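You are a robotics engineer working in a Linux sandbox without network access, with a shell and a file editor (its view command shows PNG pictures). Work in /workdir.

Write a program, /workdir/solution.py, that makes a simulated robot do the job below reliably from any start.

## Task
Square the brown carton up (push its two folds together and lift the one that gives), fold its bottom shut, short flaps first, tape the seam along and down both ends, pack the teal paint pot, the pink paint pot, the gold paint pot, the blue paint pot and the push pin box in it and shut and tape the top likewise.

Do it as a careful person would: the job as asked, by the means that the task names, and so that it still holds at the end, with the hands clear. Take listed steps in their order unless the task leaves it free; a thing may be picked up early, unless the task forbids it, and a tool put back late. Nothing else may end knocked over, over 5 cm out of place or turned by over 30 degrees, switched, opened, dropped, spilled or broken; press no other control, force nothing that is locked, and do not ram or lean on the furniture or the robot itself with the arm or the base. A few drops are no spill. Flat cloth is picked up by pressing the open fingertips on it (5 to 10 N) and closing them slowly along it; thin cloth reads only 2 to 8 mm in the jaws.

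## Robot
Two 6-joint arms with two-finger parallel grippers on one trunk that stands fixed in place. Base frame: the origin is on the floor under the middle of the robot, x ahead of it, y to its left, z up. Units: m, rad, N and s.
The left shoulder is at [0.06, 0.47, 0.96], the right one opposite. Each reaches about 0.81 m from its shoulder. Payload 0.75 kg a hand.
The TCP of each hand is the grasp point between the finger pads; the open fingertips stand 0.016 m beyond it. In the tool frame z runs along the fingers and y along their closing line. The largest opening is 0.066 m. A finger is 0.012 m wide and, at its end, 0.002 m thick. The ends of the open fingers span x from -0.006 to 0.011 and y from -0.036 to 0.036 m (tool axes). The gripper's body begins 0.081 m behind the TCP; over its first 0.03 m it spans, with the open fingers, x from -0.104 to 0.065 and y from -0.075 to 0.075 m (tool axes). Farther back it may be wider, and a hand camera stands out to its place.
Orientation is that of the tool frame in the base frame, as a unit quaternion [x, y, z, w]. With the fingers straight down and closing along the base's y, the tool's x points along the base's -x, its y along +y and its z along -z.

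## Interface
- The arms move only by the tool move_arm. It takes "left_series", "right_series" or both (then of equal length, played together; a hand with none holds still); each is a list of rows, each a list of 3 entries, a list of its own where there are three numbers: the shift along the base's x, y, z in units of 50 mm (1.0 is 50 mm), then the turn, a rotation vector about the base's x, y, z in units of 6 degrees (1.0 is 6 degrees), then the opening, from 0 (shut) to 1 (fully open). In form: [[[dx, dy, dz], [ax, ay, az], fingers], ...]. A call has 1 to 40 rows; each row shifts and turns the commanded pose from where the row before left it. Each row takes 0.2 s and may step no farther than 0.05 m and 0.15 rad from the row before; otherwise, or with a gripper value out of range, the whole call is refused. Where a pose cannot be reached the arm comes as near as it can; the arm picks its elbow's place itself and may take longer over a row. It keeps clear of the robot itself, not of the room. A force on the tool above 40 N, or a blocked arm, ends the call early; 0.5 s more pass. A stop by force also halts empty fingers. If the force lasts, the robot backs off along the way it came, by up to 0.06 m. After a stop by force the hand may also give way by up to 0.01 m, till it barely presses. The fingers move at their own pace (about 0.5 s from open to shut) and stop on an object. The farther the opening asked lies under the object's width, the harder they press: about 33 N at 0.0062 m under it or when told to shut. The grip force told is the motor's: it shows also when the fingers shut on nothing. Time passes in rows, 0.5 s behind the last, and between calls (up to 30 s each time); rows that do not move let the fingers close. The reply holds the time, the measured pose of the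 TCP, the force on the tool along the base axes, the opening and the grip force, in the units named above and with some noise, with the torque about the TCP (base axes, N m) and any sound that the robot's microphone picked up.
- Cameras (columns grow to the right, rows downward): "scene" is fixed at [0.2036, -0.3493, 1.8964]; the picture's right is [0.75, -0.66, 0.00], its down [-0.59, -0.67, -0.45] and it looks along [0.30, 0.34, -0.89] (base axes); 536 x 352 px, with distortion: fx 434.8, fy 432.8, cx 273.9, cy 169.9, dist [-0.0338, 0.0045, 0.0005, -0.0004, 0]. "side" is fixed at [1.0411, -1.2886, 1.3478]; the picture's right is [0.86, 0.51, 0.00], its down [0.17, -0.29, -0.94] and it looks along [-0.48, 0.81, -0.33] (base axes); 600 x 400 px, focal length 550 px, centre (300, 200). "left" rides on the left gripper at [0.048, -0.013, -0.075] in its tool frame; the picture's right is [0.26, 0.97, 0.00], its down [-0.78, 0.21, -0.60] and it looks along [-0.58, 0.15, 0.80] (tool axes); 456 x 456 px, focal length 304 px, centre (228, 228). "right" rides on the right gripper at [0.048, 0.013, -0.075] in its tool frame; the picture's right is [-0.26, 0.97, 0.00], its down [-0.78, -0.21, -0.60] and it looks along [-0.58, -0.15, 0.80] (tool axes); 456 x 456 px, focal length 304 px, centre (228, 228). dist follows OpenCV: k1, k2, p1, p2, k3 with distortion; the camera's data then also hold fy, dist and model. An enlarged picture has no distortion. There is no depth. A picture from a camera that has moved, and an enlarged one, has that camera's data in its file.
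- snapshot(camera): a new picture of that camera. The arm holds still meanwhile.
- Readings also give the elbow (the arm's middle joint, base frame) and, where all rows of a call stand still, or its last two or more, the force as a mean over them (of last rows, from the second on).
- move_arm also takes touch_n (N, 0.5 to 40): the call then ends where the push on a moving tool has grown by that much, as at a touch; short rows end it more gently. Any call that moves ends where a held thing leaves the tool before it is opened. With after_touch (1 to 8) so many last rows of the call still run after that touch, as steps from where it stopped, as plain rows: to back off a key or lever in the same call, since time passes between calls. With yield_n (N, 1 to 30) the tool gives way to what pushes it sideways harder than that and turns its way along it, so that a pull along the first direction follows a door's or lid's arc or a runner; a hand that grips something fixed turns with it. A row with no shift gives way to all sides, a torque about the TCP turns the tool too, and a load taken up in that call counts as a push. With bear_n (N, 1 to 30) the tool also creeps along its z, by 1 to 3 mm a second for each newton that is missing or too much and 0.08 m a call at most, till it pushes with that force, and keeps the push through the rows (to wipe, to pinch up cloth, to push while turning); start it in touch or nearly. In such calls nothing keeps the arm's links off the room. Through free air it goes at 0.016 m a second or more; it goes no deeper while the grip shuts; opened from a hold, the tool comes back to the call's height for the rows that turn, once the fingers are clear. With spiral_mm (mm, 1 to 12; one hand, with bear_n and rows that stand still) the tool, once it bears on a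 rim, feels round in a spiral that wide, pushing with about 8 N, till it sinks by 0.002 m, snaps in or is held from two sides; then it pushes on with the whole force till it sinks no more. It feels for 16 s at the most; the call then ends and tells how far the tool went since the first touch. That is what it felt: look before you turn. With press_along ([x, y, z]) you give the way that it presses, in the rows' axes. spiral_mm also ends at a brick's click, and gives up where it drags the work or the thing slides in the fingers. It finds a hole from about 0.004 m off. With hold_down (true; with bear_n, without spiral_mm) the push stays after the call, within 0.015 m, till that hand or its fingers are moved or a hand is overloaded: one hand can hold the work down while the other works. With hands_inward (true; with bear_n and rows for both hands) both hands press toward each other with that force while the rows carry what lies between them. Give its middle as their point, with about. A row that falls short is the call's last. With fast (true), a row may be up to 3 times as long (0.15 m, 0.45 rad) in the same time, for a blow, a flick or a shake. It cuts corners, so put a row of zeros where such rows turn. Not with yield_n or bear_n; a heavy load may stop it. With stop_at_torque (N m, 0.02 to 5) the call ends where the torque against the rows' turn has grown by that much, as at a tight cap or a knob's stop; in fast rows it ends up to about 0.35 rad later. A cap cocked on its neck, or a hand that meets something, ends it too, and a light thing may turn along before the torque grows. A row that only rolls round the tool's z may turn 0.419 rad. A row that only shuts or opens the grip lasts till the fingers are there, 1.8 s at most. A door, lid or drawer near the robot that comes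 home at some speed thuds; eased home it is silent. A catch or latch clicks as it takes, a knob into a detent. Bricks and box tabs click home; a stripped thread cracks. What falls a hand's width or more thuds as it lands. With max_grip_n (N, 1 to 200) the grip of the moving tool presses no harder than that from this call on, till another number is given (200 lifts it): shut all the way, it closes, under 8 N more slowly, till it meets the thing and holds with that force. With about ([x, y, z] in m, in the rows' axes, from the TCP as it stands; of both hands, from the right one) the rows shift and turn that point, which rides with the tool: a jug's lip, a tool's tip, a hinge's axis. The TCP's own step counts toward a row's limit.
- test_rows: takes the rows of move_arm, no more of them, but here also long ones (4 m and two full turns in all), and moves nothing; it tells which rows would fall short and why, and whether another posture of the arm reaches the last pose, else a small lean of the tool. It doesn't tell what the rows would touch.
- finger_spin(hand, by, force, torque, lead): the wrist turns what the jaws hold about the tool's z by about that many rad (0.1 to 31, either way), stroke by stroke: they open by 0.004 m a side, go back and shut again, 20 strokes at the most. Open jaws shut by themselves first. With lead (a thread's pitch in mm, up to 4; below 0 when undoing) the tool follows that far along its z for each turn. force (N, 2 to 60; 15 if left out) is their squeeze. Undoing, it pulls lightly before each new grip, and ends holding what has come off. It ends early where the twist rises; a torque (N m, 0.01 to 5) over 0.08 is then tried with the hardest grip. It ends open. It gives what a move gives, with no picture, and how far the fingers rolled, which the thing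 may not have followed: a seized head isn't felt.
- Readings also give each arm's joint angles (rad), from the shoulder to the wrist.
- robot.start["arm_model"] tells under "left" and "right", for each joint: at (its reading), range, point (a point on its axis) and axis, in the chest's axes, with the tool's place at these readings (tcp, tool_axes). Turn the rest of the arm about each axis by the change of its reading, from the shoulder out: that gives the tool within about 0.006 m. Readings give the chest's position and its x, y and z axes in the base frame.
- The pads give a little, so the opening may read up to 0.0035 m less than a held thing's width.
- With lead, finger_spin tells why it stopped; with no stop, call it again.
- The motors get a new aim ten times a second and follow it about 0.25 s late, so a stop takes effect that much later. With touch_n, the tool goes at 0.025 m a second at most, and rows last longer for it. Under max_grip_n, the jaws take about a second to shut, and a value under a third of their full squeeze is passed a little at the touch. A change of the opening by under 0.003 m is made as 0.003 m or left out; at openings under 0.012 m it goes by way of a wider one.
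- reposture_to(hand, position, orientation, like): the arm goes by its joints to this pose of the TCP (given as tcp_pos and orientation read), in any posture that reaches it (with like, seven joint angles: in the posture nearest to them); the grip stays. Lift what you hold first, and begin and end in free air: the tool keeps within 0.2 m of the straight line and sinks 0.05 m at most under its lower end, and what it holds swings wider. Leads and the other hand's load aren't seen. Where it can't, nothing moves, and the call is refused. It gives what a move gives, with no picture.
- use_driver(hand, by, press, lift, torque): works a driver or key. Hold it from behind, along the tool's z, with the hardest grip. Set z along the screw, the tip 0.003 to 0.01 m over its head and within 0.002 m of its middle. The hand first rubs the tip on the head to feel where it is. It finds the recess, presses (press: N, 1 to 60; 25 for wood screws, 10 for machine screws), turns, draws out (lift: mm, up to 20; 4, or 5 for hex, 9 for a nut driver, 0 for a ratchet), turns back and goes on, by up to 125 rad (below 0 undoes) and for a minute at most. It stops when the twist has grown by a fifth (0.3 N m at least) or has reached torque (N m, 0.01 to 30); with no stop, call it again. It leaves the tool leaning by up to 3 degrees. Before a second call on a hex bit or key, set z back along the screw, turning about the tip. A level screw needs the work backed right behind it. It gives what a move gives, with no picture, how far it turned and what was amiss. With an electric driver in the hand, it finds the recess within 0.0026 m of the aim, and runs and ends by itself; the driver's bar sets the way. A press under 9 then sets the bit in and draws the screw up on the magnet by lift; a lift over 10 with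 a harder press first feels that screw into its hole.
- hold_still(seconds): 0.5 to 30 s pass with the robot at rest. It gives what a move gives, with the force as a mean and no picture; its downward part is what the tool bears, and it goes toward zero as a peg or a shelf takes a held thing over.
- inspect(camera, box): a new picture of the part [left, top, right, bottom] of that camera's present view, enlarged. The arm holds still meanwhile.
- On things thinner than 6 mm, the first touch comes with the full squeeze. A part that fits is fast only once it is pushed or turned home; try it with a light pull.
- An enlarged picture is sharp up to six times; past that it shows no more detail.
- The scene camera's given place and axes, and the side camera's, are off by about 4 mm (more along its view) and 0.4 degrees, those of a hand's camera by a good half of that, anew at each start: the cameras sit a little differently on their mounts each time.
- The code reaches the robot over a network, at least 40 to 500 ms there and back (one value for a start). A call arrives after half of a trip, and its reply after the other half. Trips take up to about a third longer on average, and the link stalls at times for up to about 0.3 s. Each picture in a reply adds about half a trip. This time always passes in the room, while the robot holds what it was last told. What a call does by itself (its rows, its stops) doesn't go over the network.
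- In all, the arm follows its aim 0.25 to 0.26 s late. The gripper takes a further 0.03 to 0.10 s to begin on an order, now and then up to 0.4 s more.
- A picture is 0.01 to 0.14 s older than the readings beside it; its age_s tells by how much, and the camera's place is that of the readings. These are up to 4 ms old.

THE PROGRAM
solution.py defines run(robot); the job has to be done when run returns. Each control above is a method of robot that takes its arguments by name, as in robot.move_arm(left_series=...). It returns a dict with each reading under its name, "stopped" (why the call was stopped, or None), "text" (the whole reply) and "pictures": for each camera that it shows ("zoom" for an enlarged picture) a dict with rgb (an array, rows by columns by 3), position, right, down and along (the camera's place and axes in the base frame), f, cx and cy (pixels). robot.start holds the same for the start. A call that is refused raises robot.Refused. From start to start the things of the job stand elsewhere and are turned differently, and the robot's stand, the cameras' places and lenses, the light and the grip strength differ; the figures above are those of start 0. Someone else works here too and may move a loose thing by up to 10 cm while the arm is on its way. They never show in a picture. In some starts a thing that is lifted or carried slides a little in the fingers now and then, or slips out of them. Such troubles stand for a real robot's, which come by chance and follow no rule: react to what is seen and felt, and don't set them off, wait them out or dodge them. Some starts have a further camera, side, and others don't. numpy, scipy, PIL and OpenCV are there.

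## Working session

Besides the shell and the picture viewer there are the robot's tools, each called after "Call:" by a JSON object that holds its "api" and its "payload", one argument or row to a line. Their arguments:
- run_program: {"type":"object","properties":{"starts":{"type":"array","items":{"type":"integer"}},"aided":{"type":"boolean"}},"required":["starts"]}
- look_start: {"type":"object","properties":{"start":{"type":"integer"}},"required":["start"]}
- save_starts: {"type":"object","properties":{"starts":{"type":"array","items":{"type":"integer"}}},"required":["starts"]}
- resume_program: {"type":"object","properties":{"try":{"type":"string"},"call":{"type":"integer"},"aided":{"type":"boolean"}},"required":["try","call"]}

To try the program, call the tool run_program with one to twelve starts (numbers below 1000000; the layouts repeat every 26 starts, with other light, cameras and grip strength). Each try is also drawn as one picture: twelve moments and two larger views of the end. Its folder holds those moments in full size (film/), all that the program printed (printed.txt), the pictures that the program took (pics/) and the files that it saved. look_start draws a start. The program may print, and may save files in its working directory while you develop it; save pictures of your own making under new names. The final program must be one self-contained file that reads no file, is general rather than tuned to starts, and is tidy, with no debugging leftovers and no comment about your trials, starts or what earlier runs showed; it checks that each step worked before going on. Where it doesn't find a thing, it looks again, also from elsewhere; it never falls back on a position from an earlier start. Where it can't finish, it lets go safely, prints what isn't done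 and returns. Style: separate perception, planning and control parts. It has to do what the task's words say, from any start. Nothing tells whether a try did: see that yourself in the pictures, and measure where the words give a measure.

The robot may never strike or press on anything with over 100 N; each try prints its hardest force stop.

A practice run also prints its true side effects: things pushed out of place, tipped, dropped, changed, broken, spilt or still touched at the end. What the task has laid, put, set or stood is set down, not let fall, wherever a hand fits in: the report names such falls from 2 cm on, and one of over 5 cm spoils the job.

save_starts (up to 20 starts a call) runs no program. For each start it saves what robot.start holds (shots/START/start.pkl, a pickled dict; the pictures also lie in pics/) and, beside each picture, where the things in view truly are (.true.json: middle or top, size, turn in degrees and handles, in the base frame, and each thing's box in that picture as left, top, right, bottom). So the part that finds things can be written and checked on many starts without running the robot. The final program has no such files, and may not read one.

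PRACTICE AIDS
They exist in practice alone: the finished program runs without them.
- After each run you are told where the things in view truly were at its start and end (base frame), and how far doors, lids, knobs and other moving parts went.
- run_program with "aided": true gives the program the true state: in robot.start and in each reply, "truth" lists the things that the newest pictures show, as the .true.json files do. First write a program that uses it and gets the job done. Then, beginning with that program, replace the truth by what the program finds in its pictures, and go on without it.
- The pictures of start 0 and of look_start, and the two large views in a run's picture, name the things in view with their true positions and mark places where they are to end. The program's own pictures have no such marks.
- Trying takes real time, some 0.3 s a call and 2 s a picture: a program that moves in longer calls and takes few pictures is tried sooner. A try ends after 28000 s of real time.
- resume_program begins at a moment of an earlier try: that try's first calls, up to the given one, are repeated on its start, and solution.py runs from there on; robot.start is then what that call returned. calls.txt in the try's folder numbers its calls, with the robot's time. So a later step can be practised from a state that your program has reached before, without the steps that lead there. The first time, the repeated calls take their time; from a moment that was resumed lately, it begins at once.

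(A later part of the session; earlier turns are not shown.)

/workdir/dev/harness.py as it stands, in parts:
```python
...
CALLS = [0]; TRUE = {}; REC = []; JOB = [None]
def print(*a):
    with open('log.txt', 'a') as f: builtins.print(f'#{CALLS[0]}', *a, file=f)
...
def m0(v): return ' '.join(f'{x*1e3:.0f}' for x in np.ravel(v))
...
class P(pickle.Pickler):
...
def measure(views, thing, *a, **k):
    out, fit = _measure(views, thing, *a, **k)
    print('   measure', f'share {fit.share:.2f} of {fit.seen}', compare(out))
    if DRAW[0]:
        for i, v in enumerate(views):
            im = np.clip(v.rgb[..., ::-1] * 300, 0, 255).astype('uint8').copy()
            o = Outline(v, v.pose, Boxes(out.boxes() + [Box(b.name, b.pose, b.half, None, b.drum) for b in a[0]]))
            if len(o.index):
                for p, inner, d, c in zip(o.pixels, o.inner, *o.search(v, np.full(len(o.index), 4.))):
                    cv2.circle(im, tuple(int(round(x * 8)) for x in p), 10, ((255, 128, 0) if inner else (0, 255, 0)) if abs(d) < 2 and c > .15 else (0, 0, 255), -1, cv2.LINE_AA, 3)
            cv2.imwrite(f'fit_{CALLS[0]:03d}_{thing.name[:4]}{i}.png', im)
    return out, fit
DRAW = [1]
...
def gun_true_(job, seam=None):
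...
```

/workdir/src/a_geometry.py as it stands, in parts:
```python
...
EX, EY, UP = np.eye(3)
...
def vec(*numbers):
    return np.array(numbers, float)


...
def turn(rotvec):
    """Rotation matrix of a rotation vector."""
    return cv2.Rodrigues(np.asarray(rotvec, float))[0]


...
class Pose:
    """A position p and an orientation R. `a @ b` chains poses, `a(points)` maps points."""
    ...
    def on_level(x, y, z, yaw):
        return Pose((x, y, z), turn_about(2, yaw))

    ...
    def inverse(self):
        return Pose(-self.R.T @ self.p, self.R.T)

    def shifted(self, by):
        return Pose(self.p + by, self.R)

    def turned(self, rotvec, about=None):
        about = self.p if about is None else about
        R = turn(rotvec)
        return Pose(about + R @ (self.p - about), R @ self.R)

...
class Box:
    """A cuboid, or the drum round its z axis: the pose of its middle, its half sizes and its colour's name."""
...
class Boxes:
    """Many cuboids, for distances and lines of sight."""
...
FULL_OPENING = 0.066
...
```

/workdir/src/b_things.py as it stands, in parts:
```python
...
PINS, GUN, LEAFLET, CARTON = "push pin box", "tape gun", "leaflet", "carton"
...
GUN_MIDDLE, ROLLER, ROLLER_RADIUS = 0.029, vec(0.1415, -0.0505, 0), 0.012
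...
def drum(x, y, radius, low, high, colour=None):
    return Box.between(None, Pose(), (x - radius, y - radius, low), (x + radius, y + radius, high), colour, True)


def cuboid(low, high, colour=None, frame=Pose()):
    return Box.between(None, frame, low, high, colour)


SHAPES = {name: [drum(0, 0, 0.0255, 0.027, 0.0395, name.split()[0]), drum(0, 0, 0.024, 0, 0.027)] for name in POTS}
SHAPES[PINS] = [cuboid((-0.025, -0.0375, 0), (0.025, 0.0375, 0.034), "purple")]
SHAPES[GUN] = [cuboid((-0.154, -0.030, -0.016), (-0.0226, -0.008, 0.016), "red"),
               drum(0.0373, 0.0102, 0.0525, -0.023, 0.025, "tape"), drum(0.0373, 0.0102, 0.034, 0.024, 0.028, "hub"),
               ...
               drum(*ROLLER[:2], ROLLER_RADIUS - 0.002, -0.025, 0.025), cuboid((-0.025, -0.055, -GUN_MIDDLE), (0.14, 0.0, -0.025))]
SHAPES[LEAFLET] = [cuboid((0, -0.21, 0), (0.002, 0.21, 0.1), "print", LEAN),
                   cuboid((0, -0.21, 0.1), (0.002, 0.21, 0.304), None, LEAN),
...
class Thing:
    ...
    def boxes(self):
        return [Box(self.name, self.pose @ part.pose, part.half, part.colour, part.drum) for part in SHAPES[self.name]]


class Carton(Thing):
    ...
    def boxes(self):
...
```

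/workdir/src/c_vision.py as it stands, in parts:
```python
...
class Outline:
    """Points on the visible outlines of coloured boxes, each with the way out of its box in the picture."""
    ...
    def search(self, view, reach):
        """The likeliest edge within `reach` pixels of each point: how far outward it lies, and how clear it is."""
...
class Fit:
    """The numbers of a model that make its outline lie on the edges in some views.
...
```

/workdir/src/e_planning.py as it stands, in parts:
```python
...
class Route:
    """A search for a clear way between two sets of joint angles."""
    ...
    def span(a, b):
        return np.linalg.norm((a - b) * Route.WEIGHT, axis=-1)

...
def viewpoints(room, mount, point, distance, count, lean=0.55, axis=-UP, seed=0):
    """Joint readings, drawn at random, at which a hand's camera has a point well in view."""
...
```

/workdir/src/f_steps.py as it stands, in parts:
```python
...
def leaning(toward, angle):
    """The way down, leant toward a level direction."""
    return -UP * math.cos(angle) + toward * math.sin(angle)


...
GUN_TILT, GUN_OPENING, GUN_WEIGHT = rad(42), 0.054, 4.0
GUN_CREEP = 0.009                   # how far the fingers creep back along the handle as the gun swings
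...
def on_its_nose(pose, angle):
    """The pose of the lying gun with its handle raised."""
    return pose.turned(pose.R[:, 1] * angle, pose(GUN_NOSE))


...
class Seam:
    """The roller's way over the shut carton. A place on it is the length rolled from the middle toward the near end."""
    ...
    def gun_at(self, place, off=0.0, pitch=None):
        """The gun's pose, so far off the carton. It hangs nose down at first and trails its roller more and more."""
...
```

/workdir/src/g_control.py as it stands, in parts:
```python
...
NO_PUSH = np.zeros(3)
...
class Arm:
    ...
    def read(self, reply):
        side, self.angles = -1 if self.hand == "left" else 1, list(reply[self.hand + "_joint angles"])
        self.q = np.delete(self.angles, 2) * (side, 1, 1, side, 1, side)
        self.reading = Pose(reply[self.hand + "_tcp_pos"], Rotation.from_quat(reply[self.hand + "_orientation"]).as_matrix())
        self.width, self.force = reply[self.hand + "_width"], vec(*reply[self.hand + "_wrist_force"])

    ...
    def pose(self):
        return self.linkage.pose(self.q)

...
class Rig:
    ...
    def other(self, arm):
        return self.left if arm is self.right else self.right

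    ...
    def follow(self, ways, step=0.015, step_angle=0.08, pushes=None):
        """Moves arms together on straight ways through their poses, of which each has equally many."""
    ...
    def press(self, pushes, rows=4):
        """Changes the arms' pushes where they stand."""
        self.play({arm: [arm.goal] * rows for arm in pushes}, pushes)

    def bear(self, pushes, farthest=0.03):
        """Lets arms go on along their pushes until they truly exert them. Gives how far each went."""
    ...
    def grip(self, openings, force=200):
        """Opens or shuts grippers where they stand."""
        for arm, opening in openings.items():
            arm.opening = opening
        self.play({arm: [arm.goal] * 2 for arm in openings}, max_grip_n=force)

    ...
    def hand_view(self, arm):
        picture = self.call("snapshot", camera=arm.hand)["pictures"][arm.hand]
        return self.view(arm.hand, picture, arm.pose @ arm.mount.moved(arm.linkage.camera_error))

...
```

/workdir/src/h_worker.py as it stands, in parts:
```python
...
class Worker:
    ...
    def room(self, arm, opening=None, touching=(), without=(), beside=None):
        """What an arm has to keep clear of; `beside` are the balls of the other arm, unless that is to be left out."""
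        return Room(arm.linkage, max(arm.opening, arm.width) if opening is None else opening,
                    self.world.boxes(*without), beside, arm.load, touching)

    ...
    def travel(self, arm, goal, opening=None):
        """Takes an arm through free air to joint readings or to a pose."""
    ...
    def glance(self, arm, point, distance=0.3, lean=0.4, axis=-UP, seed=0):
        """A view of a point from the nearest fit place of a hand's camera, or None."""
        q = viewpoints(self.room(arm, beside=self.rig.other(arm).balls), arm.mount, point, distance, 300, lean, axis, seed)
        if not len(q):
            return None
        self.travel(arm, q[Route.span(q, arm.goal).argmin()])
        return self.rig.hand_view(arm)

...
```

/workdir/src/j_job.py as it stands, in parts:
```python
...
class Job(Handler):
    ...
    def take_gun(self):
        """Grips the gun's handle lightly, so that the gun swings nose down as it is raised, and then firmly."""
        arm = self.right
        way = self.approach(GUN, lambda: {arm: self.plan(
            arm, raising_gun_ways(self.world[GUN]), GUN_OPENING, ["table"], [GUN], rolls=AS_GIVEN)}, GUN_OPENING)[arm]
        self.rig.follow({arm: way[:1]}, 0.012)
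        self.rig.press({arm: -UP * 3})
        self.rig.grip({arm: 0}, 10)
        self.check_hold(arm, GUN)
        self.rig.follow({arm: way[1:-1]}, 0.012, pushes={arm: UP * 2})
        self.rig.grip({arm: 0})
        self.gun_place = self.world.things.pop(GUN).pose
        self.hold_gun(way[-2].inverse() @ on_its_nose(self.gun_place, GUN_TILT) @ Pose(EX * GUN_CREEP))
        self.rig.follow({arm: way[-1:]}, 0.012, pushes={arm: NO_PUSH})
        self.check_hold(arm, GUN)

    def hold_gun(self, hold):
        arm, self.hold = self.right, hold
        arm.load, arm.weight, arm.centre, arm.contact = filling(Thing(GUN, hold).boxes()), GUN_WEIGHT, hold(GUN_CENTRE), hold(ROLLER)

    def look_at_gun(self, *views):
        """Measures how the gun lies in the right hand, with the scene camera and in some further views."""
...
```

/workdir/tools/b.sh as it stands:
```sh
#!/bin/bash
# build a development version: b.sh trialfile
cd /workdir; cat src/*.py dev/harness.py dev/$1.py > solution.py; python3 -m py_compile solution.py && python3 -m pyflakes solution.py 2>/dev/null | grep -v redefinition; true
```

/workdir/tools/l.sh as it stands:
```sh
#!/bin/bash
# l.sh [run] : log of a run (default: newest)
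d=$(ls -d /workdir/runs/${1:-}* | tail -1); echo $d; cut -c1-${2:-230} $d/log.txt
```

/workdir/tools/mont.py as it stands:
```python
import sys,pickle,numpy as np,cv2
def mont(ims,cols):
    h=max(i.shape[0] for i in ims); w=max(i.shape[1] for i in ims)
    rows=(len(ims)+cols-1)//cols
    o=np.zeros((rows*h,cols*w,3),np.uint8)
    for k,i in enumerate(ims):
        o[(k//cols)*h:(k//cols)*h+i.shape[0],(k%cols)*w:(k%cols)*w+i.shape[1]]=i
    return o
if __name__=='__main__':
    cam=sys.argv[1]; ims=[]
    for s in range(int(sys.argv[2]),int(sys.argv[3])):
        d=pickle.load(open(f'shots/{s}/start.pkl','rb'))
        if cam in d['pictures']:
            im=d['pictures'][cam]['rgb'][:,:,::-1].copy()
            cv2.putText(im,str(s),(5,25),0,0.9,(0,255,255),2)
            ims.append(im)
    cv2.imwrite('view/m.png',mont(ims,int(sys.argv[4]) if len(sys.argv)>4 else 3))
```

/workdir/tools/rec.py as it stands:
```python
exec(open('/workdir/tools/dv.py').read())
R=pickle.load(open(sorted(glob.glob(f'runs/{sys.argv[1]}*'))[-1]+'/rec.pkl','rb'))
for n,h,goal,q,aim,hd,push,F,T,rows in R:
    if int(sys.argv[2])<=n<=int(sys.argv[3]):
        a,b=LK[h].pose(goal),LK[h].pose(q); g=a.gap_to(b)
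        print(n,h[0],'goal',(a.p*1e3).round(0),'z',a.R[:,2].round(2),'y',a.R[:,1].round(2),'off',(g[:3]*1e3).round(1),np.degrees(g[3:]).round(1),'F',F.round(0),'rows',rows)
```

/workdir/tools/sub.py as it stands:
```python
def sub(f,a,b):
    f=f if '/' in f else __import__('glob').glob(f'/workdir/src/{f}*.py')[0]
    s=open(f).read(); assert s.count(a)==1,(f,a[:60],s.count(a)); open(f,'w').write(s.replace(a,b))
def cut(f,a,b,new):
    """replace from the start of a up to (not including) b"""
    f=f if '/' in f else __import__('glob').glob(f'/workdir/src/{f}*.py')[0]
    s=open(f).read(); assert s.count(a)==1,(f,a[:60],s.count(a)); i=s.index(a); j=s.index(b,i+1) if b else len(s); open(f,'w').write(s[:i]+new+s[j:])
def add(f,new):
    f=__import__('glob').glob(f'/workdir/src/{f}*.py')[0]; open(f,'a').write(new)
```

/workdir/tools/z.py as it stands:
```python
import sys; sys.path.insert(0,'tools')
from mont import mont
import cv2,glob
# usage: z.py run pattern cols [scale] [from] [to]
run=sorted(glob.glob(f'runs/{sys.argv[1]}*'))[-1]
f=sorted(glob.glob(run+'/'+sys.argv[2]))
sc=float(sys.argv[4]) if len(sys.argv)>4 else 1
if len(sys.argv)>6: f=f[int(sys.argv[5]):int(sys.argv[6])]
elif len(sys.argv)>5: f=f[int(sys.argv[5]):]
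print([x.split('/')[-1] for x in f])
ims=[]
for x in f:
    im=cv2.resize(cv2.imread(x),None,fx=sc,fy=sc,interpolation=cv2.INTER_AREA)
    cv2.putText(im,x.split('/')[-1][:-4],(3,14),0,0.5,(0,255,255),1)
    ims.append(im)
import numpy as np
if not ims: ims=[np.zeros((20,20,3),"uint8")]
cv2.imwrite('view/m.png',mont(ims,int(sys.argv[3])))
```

```bash
cd /workdir; tools/l.sh "" 250 | head -30; tail -5 runs/093_start4/log.txt | head -1;  python3 tools/rec.py 095 274 279
```

```text
/workdir/runs/096_start4
#270 clock: 667.4
left_tcp_pos: [0.4386, -0.0133, 1.0454]
left_orientation: [0.768, -0.522, 0.18, 0.324]
left_wrist_force: [0.0, 0.6, -0.4]
left_mean force: [-0.1, -0.05, -0.6]
left_wrist_torque: [0.02, 0.0, -0.05]
left_width: 0.0
left_grip_force: 22.2
left_joint angles: [0.724, 0.621, 0.0, 0.88, 0.637, 1.206, 2.573]
left_elbow: [0.2268, 0.3222, 1.1691]
right_tcp_pos: [0.4588, -0.4913, 0.76]
right_orientation: [0.997, 0.077, 0.012, 0.017]
right_wrist_force: [-4.4, 0.9, 16.4]
right_mean force: [-4.62, 1.39, 17.1]
right_wrist_torque: [0.68, -0.06, 0.02]
right_width: 0.0389
right_grip_force: 8.9
right_joint angles: [-0.038, 0.524, 0.0, 1.922, -0.049, 0.668, 2.985]
right_elbow: [0.2621, -0.478, 1.1901]
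right joints allow a turn about the tool's z of: [0.0, -5.934]
chest position: [-0.0003, 0.0001, 0.96]
chest axes: [[1.0, 0.0, 0.0003], [0.0, 1.0, -0.0003], [-0.0003, 0.0003, 1.0]]
#270 end, cpu 0.0 TRUE bB=46 fB=53 fT=2 lB=88 lW=89 rB=88 rW=89
  File "solution.py", line 1905, in roll_tape
274 r goal [ 457. -500.  864.] z [ 0.02 -0.05 -1.  ] y [ 0.13 -0.99  0.05] off [ 0.5 -0.9 -3.3] [-0.2 -0.2 -0.1] F [ 0. -2.  2.] rows 1
275 r goal [ 457. -500.  864.] z [ 0.02 -0.05 -1.  ] y [ 0.13 -0.99  0.05] off [ 1.  -0.2 -2.4] [-0.2 -0.1  0. ] F [ 1. -1. -4.] rows 1
276 r goal [ 457. -500.  864.] z [ 0.02 -0.05 -1.  ] y [ 0.13 -0.99  0.05] off [ 1.2 -0.2  1.2] [-0.2 -0.5  0. ] F [ 2. -0. -5.] rows 1
277 r goal [ 457. -497.  754.] z [ 0.02 -0.04 -1.  ] y [ 0.14 -0.99  0.04] off [2.2 1.1 5.6] [ 0.2 -0.4  0.2] F [-2. -1. 13.] rows 10
278 r goal [ 457. -497.  754.] z [ 0.02 -0.04 -1.  ] y [ 0.14 -0.99  0.04] off [1.9 1.2 5. ] [ 0.2 -0.6  0.3] F [-3. -0. 18.] rows 4
279 r goal [ 457. -497.  754.] z [ 0.02 -0.04 -1.  ] y [ 0.14 -0.99  0.04] off [2.4 6.  5.2] [ 0.3 -0.6  0.8] F [-4.  2. 17.] rows 2
```

```bash
cd /workdir; PYTHONPATH=tools python3 - <<'E'
from sub import *
sub('j','''        self.rig.press({arm: -UP * 3})
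        self.rig.grip({arm: 0}, 10)
''','''        self.rig.bear({arm: -UP * 2})
        way = [pose.shifted(UP * (arm.pose.p[2] + 0.003 - way[0].p[2])) for pose in way]
        self.rig.follow({arm: way[:1]}, 0.001, pushes={arm: NO_PUSH})
        self.rig.grip({arm: 0}, 10)
''')
sub('j','''self.hold_gun(way[-2].inverse() @ on_its_nose(self.gun_place, GUN_TILT) @ Pose(EX * GUN_CREEP))''','''self.hold_gun(way[-2].inverse() @ on_its_nose(self.gun_place, GUN_TILT) @ Pose(EX * GUN_CREEP))''')
E
tools/b.sh t6
```

```text
(no output)
```

Call:
{"api": "resume_program", "payload": {
  "try": "092_start4",
  "call": 270,
  "aided": true
}}

```text
start 4: the program ran to its end; ended at 693 s after 19 calls; force stops 0; side effects: kit gun is still touched; picture: runs/097_start4/film.png
truly, at the start (base frame, m): brown carton middle [0.463, 0.092, 0.742], turned -93.0 degrees; teal paint pot middle [0.59, 0.215, 0.76], turned -79.0 degrees; brown carton inside top [0.421, 0.095, 0.818], turned -93.0 degrees; pink paint pot middle [0.61, 0.322, 0.76], turned -102.0 degrees; gold paint pot middle [0.499, -0.312, 0.76], turned -84.0 degrees; blue paint pot middle [0.743, -0.344, 0.76], turned -105.0 degrees; push pin box middle [0.463, 0.29, 0.757], turned -90.0 degrees; brown carton left bottom flap middle [0.382, 0.127, 0.748], turned to 0.0 degrees (shut 90.0, open 0.0); brown carton back bottom flap middle [0.369, -0.053, 0.751], turned to 0.0 degrees (shut 90.0, open 0.0); brown carton front bottom flap middle [0.377, 0.097, 0.742], turned to 0.0 degrees (shut 90.0, open 0.0); brown carton left wall middle [0.464, 0.123, 0.748], turned to 2.0 degrees (shut 90.0, open 0.0); brown carton back wall middle [0.455, -0.057, 0.751], turned to 178.0 degrees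 (shut 90.0, open 0.0); brown carton left top flap middle [0.547, 0.118, 0.748], turned to 0.0 degrees (shut 90.0, open 0.0); brown carton front top flap middle [0.549, 0.088, 0.742], turned to 0.0 degrees (shut 90.0, open 0.0); brown carton back top flap middle [0.542, -0.062, 0.751], turned to 0.0 degrees (shut 90.0, open 0.0)
truly, at the end (base frame, m): brown carton middle [0.373, -0.119, 0.864], turned -33.0 degrees; teal paint pot middle [0.331, 0.354, 0.76], turned -79.0 degrees; brown carton inside top [0.414, -0.055, 0.906], turned -33.0 degrees; pink paint pot middle [0.61, 0.322, 0.76], turned -102.0 degrees; gold paint pot middle [0.499, -0.312, 0.76], turned -84.0 degrees; blue paint pot middle [0.743, -0.344, 0.76], turned -105.0 degrees; push pin box middle [0.454, 0.403, 0.757], turned -55.0 degrees; red tape gun middle [0.599, -0.173, 1.027], turned 34.0 degrees; brown carton back bottom flap middle [0.444, -0.015, 0.939], turned to 45.9 degrees (shut 90.0, open 0.0); brown carton right bottom flap middle [0.474, -0.092, 0.91], turned to 87.9 degrees (shut 90.0, open 0.0); brown carton front bottom flap middle [0.389, -0.094, 0.935], turned to 53.1 degrees (shut 90.0, open 0.0); brown carton right wall middle [0.506, -0.113, 0.864], turned to 88.6 degrees (shut 90.0, open 0.0); brown carton left bottom flap middle [0.357, -0.019, 0.909], turned to 88.2 degrees (shut 90.0, open 0.0); brown carton back wall middle [0.458, 0.008, 0.864], turned to 91.4 degrees (shut 90.0, open 0.0); brown carton left wall middle [0.326, 0.002, 0.864], turned to 88.6 degrees (shut 90.0, open 0.0); brown carton back top flap middle [0.458, 0.008, 0.778], turned to 0.3 degrees (shut 90.0, open 0.0)
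truly, parts that move: brown carton left bottom flap turns from 90 (shut) to 0 (open) degrees: 0 at the start, 0 to 88.2 on the way, 88.2 at the end; brown carton back bottom flap turns from 90 (shut) to 0 (open) degrees: 0 at the start, 0 to 45.9 on the way, 45.9 at the end; brown carton front bottom flap turns from 90 (shut) to 0 (open) degrees: 0 at the start, 0 to 53.1 on the way, 53.1 at the end; brown carton left wall turns from 90 (shut) to 0 (open) degrees: 2 at the start, 2 to 88.6 on the way, 88.6 at the end; brown carton back wall turns from 90 (shut) to 0 (open) degrees: 178 at the start, 91.4 to 178 on the way, 91.4 at the end; brown carton left top flap turns from 90 (shut) to 0 (open) degrees: 0 at the start, 0 to 0 on the way, 0 at the end; brown carton front top flap turns from 90 (shut) to 0 (open) degrees: 0 at the start, 0 to 2 on the way, 2 at the end; brown carton back top flap turns from 90 (shut) to 0 (open) degrees: 0 at the start, 0 to 0.3 on the way, 0.3 at the end
```

```bash
cd /workdir; tools/l.sh "" 190 | grep -v "heard: rip" | head -70; python3 tools/z.py "$(ls runs | tail -1)" 'fit_2[89]*tape*.png' 2 1
```

```text
/workdir/runs/097_start4
#273    measure share 0.91 of 104 EST tape gun 502.0 -474.8 768.8 yaw 3.3 TRUE ([0.505, -0.478, 0.769], 4.0, 0, True)
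#284 | hold -57.3 -9.6 -13.0 rot 17.0 -42.7 -8.8 EST -58.1 -18.0 -10.6 rot 0.0 -42.0 -0.0
#284 == checkpoint gun | TRUE bB=46 fB=53 lB=88 lW=89 rB=88 rW=89
#289    measure share 0.38 of 101 EST tape gun 594.0 -168.2 1027.7 yaw 41.1 TRUE ([0.599, -0.173, 1.027], 34.0, 93, True)
#289 Traceback (most recent call last):
  File "solution.py", line 2036, in run
    try: trial(job)
         ~~~~~^^^^^
  File "solution.py", line 2062, in trial
    job.tape_stroke(); checkpoint(job,'taped')
    ~~~~~~~~~~~~~~~^^
  File "solution.py", line 1917, in tape_stroke
    self.look_at_gun(self.glance(left, right.pose(self.hold((0.07, 0, 0))), 0.3, 0.2, leaning(seam.frame.R[:, 0], rad(60))))
    ~~~~~~~~~~~~~~~~^^^^^^^^^^^^^^^^^^^^^^^^^^^^^^^^^^^^^^^^^^^^^^^^^^^^^^^^^^^^^^^^^^^^^^^^^^^^^^^^^^^^^^^^^^^^^^^^^^^^^^^^
  File "solution.py", line 1865, in look_at_gun
    raise Trouble("the gun does not lie in the hand as it should")
<run_path>.Trouble: the gun does not lie in the hand as it should

#289 end, cpu 0.8 TRUE bB=46 fB=53 lB=88 lW=89 rB=88 rW=89
['fit_289_tape0.png', 'fit_289_tape1.png']
```

View /workdir/view/m.png

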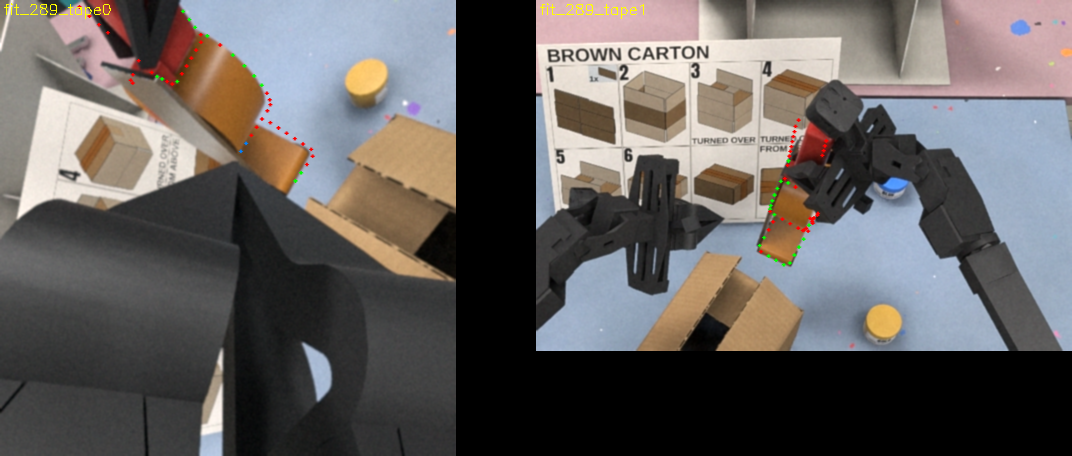

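```bash
cd /workdir; PYTHONPATH=tools python3 - <<'E'
from sub import *
sub('dev/harness.py','''    if DRAW[0]:
''','''    if DRAW[0] > 1:
        with open(f'm_{CALLS[0]:03d}_{thing.name[:4]}.pkl', 'wb') as f: P(f).dump((views, thing, a, k, TRUE))
    if DRAW[0]:
''')
sub('h','''        q = viewpoints(self.room(arm, beside=self.rig.other(arm).balls), arm.mount, point, distance, 300, lean, axis, seed)
        if not len(q):
            return None
        self.travel(arm, q[Route.span(q, arm.goal).argmin()])''','''        q = viewpoints(self.room(arm, FULL_OPENING, beside=self.rig.other(arm).balls), arm.mount, point, distance, 300, lean, axis, seed)
        if not len(q):
            return None
        self.travel(arm, q[Route.span(q, arm.goal).argmin()], FULL_OPENING)''')
E
cat >> tools/dv.py <<'E'
class U_(pickle.Unpickler):
    def persistent_load(s, i): return None if i=='robot' else globals()[i]
def load(run,pat): return U_(open(sorted(glob.glob(f'/workdir/runs/{run}*/{pat}'))[0],'rb')).load()
def show(views,thing,around,k=2,crop=True,cams=None):
    ims=[]
    for i,v in enumerate(views):
        im=cv2.resize(np.clip(v.rgb[...,::-1]*300,0,255).astype('uint8'),None,fx=k,fy=k,interpolation=cv2.INTER_CUBIC)
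        o=Outline(v,cams[i] if cams else v.pose,Boxes(thing.boxes()+[Box(b.name,b.pose,b.half,None,b.drum) for b in around]))
        if len(o.index):
            for p,inn,d,c in zip(o.pixels,o.inner,*o.search(v,np.full(len(o.index),4.))):
                cv2.circle(im,tuple(int(round(((x+.5)*k-.5)*8)) for x in p),12,((255,128,0) if inn else (0,255,0)) if abs(d)<2 and c>.15 else (255,0,255) if inn else (0,0,255),-1,cv2.LINE_AA,3)
            if crop:
                lo=np.maximum(o.pixels.min(0)-30,0).astype(int)*k; hi=(o.pixels.max(0)+30).astype(int)*k; im=im[lo[1]:hi[1],lo[0]:hi[0]]
        ims.append(im)
    return ims
E
cat > dev/t7.py <<'E'
RESUME=('097_start4','gun')
def trial(job):
    DRAW[0]=2
    seam=Seam(job.carton); left,right=job.arms
    job.travel(right, seam.gun_at(Seam.START, 0.045).shifted(UP * 0.02) @ job.hold.inverse())
    h=job.hold
    for az,el in ((0,60),(25,60),(-25,70),(50,75),(10,85)):
        try:
            job.hold_gun(h)
            job.look_at_gun(job.glance(left, right.pose(job.hold((0.07, 0, 0))), 0.3, 0.1, leaning(turn(UP*rad(az))@seam.frame.R[:, 0], rad(el))))
            print("free", m0(seam.frame.inverse()(right.pose(right.contact))), gun_true_(job, seam), gun_true_(job))
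        except Trouble as e: print(e)
    job.rig.hand_view(right)
E
tools/b.sh t7
```

```text
(no output)
```

Call:
{"api": "resume_program", "payload": {
  "try": "097_start4",
  "call": 284,
  "aided": true
}}

```text
start 4: the program ran to its end; ended at 712 s after 16 calls; force stops 0; side effects: kit gun is still touched; picture: runs/098_start4/film.png
truly, at the start (base frame, m): brown carton middle [0.463, 0.092, 0.742], turned -93.0 degrees; teal paint pot middle [0.59, 0.215, 0.76], turned -79.0 degrees; brown carton inside top [0.421, 0.095, 0.818], turned -93.0 degrees; pink paint pot middle [0.61, 0.322, 0.76], turned -102.0 degrees; gold paint pot middle [0.499, -0.312, 0.76], turned -84.0 degrees; blue paint pot middle [0.743, -0.344, 0.76], turned -105.0 degrees; push pin box middle [0.463, 0.29, 0.757], turned -90.0 degrees; brown carton left bottom flap middle [0.382, 0.127, 0.748], turned to 0.0 degrees (shut 90.0, open 0.0); brown carton back bottom flap middle [0.369, -0.053, 0.751], turned to 0.0 degrees (shut 90.0, open 0.0); brown carton front bottom flap middle [0.377, 0.097, 0.742], turned to 0.0 degrees (shut 90.0, open 0.0); brown carton left wall middle [0.464, 0.123, 0.748], turned to 2.0 degrees (shut 90.0, open 0.0); brown carton back wall middle [0.455, -0.057, 0.751], turned to 178.0 degrees (shut 90.0, open 0.0); brown carton left top flap middle [0.547, 0.118, 0.748], turned to 0.0 degrees (shut 90.0, open 0.0); brown carton front top flap middle [0.549, 0.088, 0.742], turned to 0.0 degrees (shut 90.0, open 0.0); brown carton back top flap middle [0.542, -0.062, 0.751], turned to 0.0 degrees (shut 90.0, open 0.0)
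truly, at the end (base frame, m): brown carton middle [0.373, -0.119, 0.864], turned -33.0 degrees; teal paint pot middle [0.331, 0.354, 0.76], turned -79.0 degrees; pink paint pot middle [0.61, 0.322, 0.76], turned -102.0 degrees; gold paint pot middle [0.499, -0.312, 0.76], turned -84.0 degrees; blue paint pot middle [0.743, -0.344, 0.76], turned -105.0 degrees; push pin box middle [0.454, 0.403, 0.757], turned -55.0 degrees; red tape gun middle [0.598, -0.172, 1.026], turned 45.0 degrees; brown carton front bottom flap middle [0.389, -0.094, 0.935], turned to 53.1 degrees (shut 90.0, open 0.0); brown carton back bottom flap middle [0.444, -0.015, 0.939], turned to 45.9 degrees (shut 90.0, open 0.0); brown carton right bottom flap middle [0.474, -0.092, 0.91], turned to 87.9 degrees (shut 90.0, open 0.0); brown carton left bottom flap middle [0.357, -0.019, 0.909], turned to 88.2 degrees (shut 90.0, open 0.0); brown carton back wall middle [0.458, 0.008, 0.864], turned to 91.4 degrees (shut 90.0, open 0.0); brown carton left wall middle [0.326, 0.002, 0.864], turned to 88.6 degrees (shut 90.0, open 0.0); brown carton front top flap middle [0.373, -0.118, 0.778], turned to 2.0 degrees (shut 90.0, open 0.0); brown carton left top flap middle [0.325, 0.002, 0.782], turned to -1.1 degrees (shut 90.0, open 0.0); brown carton back top flap middle [0.458, 0.008, 0.778], turned to 0.3 degrees (shut 90.0, open 0.0)
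truly, parts that move: brown carton left bottom flap turns from 90 (shut) to 0 (open) degrees: 0 at the start, 0 to 88.2 on the way, 88.2 at the end; brown carton back bottom flap turns from 90 (shut) to 0 (open) degrees: 0 at the start, 0 to 45.9 on the way, 45.9 at the end; brown carton front bottom flap turns from 90 (shut) to 0 (open) degrees: 0 at the start, 0 to 53.1 on the way, 53.1 at the end; brown carton left wall turns from 90 (shut) to 0 (open) degrees: 2 at the start, 2 to 88.6 on the way, 88.6 at the end; brown carton back wall turns from 90 (shut) to 0 (open) degrees: 178 at the start, 91.4 to 178 on the way, 91.4 at the end; brown carton left top flap turns from 90 (shut) to 0 (open) degrees: 0 at the start, -1.1 to 0 on the way, -1.1 at the end; brown carton front top flap turns from 90 (shut) to 0 (open) degrees: 0 at the start, 0 to 2 on the way, 2 at the end; brown carton back top flap turns from 90 (shut) to 0 (open) degrees: 0 at the start, 0 to 0.3 on the way, 0.3 at the end
```

```bash
cd /workdir; tools/l.sh "" 190 | grep -v "heard: rip" | head -70; python3 tools/z.py "$(ls runs | tail -1)" 'fit_*tape0.png' 3 1.2
```

```text
/workdir/runs/098_start4
#289    measure share 0.39 of 134 EST tape gun 592.2 -169.2 1028.6 yaw 90.3 TRUE ([0.598, -0.173, 1.027], 43.0, 93, True)
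#289 the gun does not lie in the hand as it should
#292    measure share 0.38 of 138 EST tape gun 593.4 -167.4 1029.4 yaw 99.7 TRUE ([0.598, -0.173, 1.027], 43.0, 93, True)
#292 the gun does not lie in the hand as it should
#295    measure share 0.51 of 124 EST tape gun 592.3 -172.2 1026.0 yaw 47.8 TRUE ([0.598, -0.173, 1.026], 44.0, 94, True)
#295 free 167 3 -29 | T 170 8 -30 psi -1 C 415 -55 -33 | hold -56.5 -21.7 -18.3 rot 2.4 -45.7 -1.7 EST -56.4 -17.5 -18.9 rot 0.2 -44.9 -0.3
#296    measure share 0.38 of 58 EST tape gun 595.1 -166.3 1024.6 yaw 111.4 TRUE ([0.598, -0.173, 1.026], 44.0, 94, True)
#296 the gun does not lie in the hand as it should
#299    measure share 0.34 of 158 EST tape gun 594.5 -166.7 1023.6 yaw 57.4 TRUE ([0.598, -0.172, 1.026], 44.0, 94, True)
#299 the gun does not lie in the hand as it should
#300 end, cpu 1.5 TRUE bB=46 fB=53 fT=2 lB=88 lT=-1 lW=89 rB=88
['fit_289_tape0.png', 'fit_292_tape0.png', 'fit_295_tape0.png', 'fit_296_tape0.png', 'fit_299_tape0.png']
```

View /workdir/view/m.png

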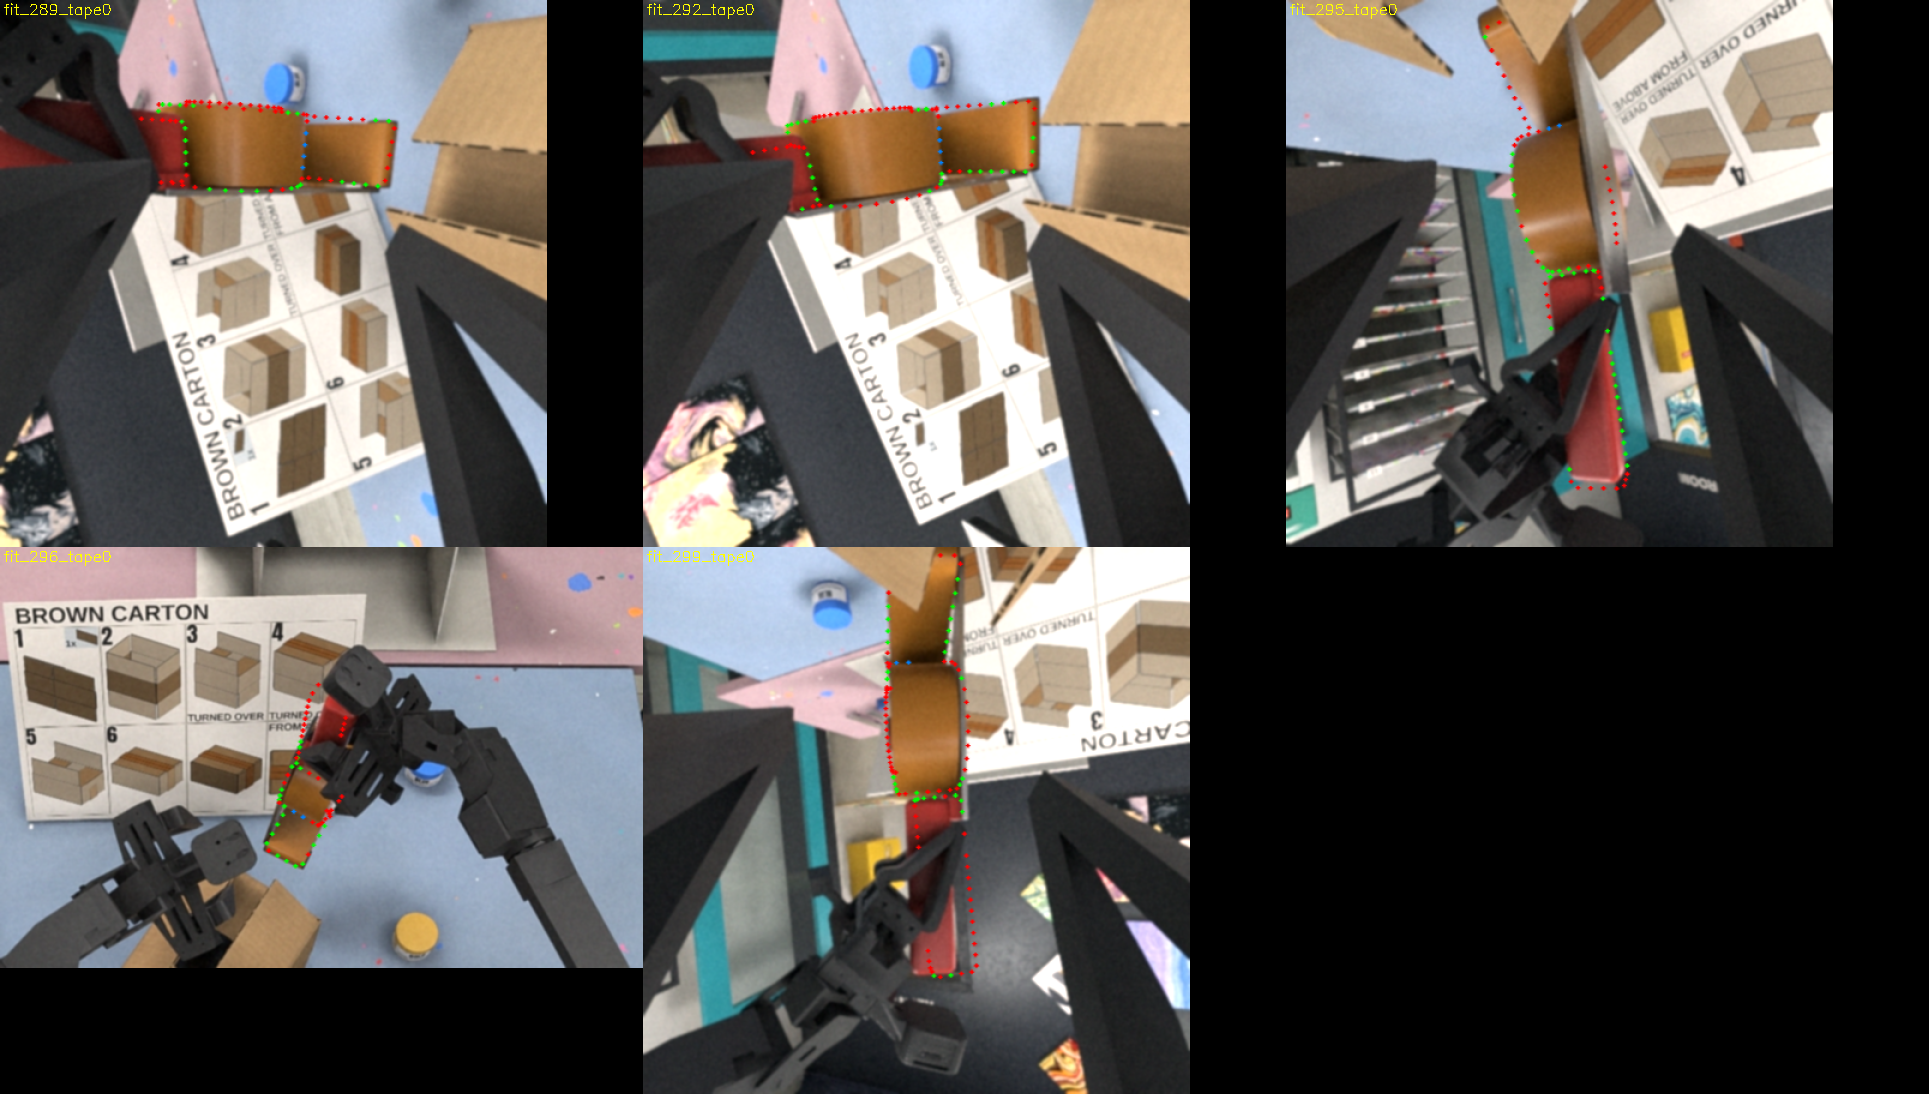

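```bash
cd /workdir; cat > /tmp/g1.py <<'E'
exec(open('/workdir/tools/dv.py').read())
D=[load('098',f'm_{c}_tape.pkl') for c in (289,292,295,299)]
views=[d[0][0] for d in D]; around=D[0][2][0]
guns=[measure(*d[:2],*d[2],**d[3])[0] for d in D]
plain=[Box(b.name,b.pose,b.half,None,b.drum) for b in around]
def shape(s):
    return [cuboid((s[0],-0.030,s[1]),(-0.0226,-0.008,s[2]),"red"),drum(0.0373,0.0102,0.0525,s[3],s[4],"tape"),drum(0.0373,0.0102,0.034,s[4]-.001,s[5],"hub"),
      cuboid((0.02,-0.0003,s[6]),(s[8],0.0003,s[7]),"tape",Pose.on_level(0.0839,0.0344,0,rad(-62.5))),drum(*ROLLER[:2],.01,-.025,.025),cuboid((-0.025,-0.055,-GUN_MIDDLE),(0.14,0,-0.025))]
s0=vec(-.154,-.016,.016,-.023,.025,.028,-.023,.025,.107)
def model(x):
    g=guns[2].pose; B=[Box(GUN,g@b.pose,b.half,b.colour,b.drum) for b in shape(x[:9])]
    return Boxes(B+plain),[v.pose.turned(x[12+6*i:15+6*i],g.p).shifted(x[9+6*i:12+6*i]) for i,v in enumerate(views)]
f=Fit(views,model,np.r_[s0,np.zeros(24)],np.r_[[.003]*9,([.005]*3+[.02]*3)*4],rounds=12)
print(f.x[:9]*1e3,f.share,np.sqrt(np.diag(f.doubt))[:9]*1e3); print(f.x[9:].reshape(4,6)*[1e3,1e3,1e3,57,57,57])
SHAPES[GUN]=shape(f.x[:9])
cv2.imwrite('view/m.png',mont(show(views,guns[2],around,2,cams=model(f.x)[1]),4))
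E
python3 /tmp/g1.py
```

```text
[-154.414  -15.978   16.022  -22.604   25.396   28.     -23.401   24.599  107.034] 0.4613003095975232 [1.954 2.476 2.476 2.421 2.421 3.    2.527 2.527 2.994]
[[-0.012 -0.13   0.04  -0.006 -0.024 -0.139]
 [-0.531  0.613 -1.845  0.029 -0.127 -0.189]
 [-0.364  0.112 -0.065 -0.165  0.182 -0.064]
 [-0.147  0.31  -0.028 -0.53   0.237 -0.143]]
```

View /workdir/view/m.png

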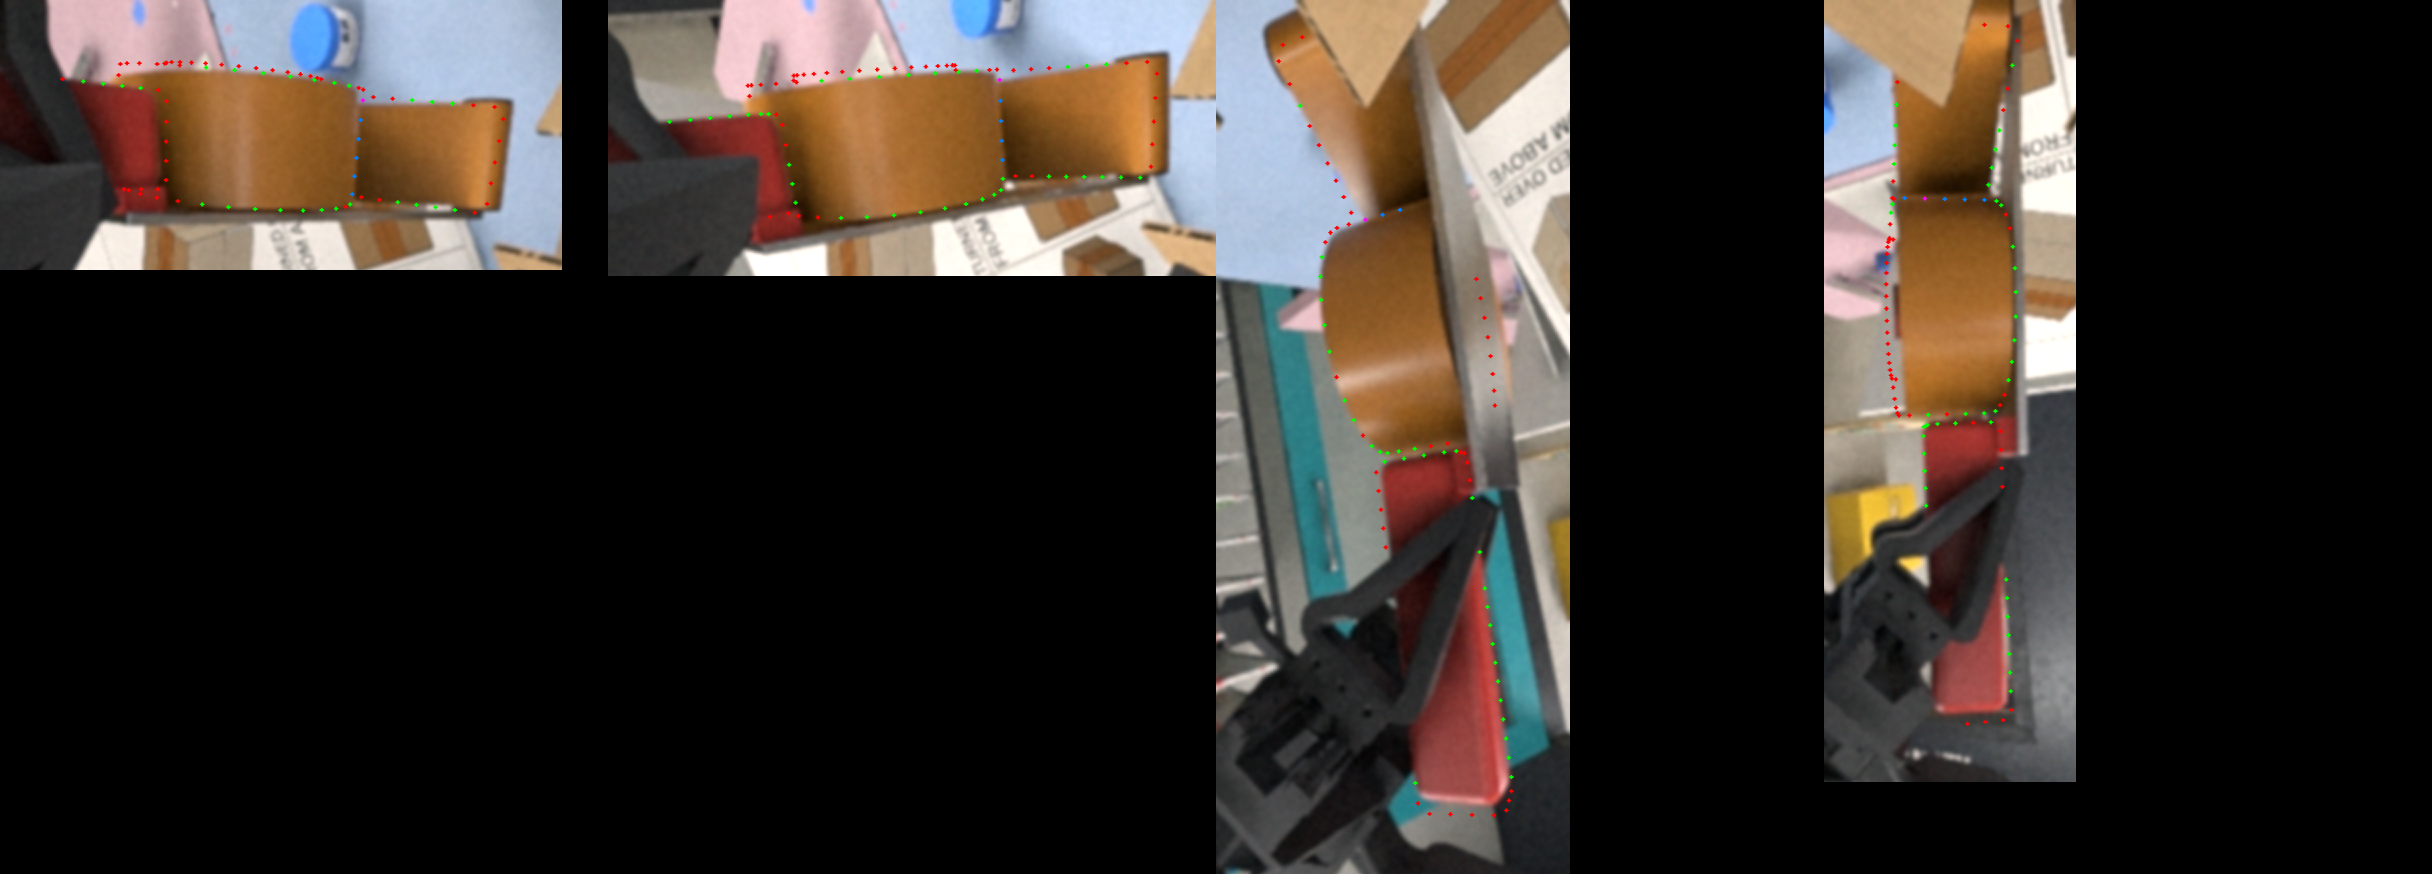

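```bash
cd /workdir; PYTHONPATH=tools python3 - <<'E'
from sub import *
cut('b','SHAPES[GUN] = [','SHAPES[LEAFLET]','''SHAPES[GUN] = [cuboid((-0.1515, -0.030, -0.016), (-0.0226, -0.008, 0.016), "red"), cuboid((-0.04, -0.028, -0.025), (-0.023, -0.01, -0.016), "red"),
               drum(0.0373, 0.0102, 0.0525, -0.024, 0.024, "tape"), drum(0.0373, 0.0102, 0.034, 0.0238, 0.0252, "hub"),
               cuboid((0.02, -0.0003, -0.024), (0.102, 0.0003, 0.024), "tape", Pose.on_level(0.0839, 0.0344, 0, rad(-62.5))),
               drum(*ROLLER[:2], ROLLER_RADIUS, -0.024, 0.024, "tape"), cuboid((0.134, -0.05, -0.025), (0.152, -0.037, 0.0255)),
               cuboid((-0.04, -0.042, -GUN_MIDDLE), (0.14, 0.005, -0.025))]
''')
E
cat > /tmp/g1.py <<'E'
exec(open('/workdir/tools/dv.py').read())
ims=[]
for c in (289,292,295,296,299):
    d=load('098',f'm_{c}_tape.pkl'); g,f=measure(*d[:2],*d[2],**d[3]); print(c,f.share,f.seen,g.pose.p*1e3,g.pose(ROLLER)*1e3)
    if c in (289,295,299): ims+=show(d[0],g,d[2][0],2)
cv2.imwrite('view/m.png',mont(ims,6))
E
python3 /tmp/g1.py
```

```text
289 0.4484848484848485 190 [ 594.041 -170.582 1028.248] [ 553.423 -142.489  886.355]
292 0.4 178 [ 594.999 -170.58  1028.799] [ 554.76  -143.137  886.672]
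295 0.5416666666666666 163 [ 592.336 -173.317 1025.774] [ 553.986 -141.443  884.05 ]
296 0.4583333333333333 83 [ 596.636 -167.446 1026.54 ] [ 555.782 -140.521  884.488]
299 0.4143646408839779 201 [ 595.317 -169.157 1024.911] [ 555.41  -141.69   882.695]
```

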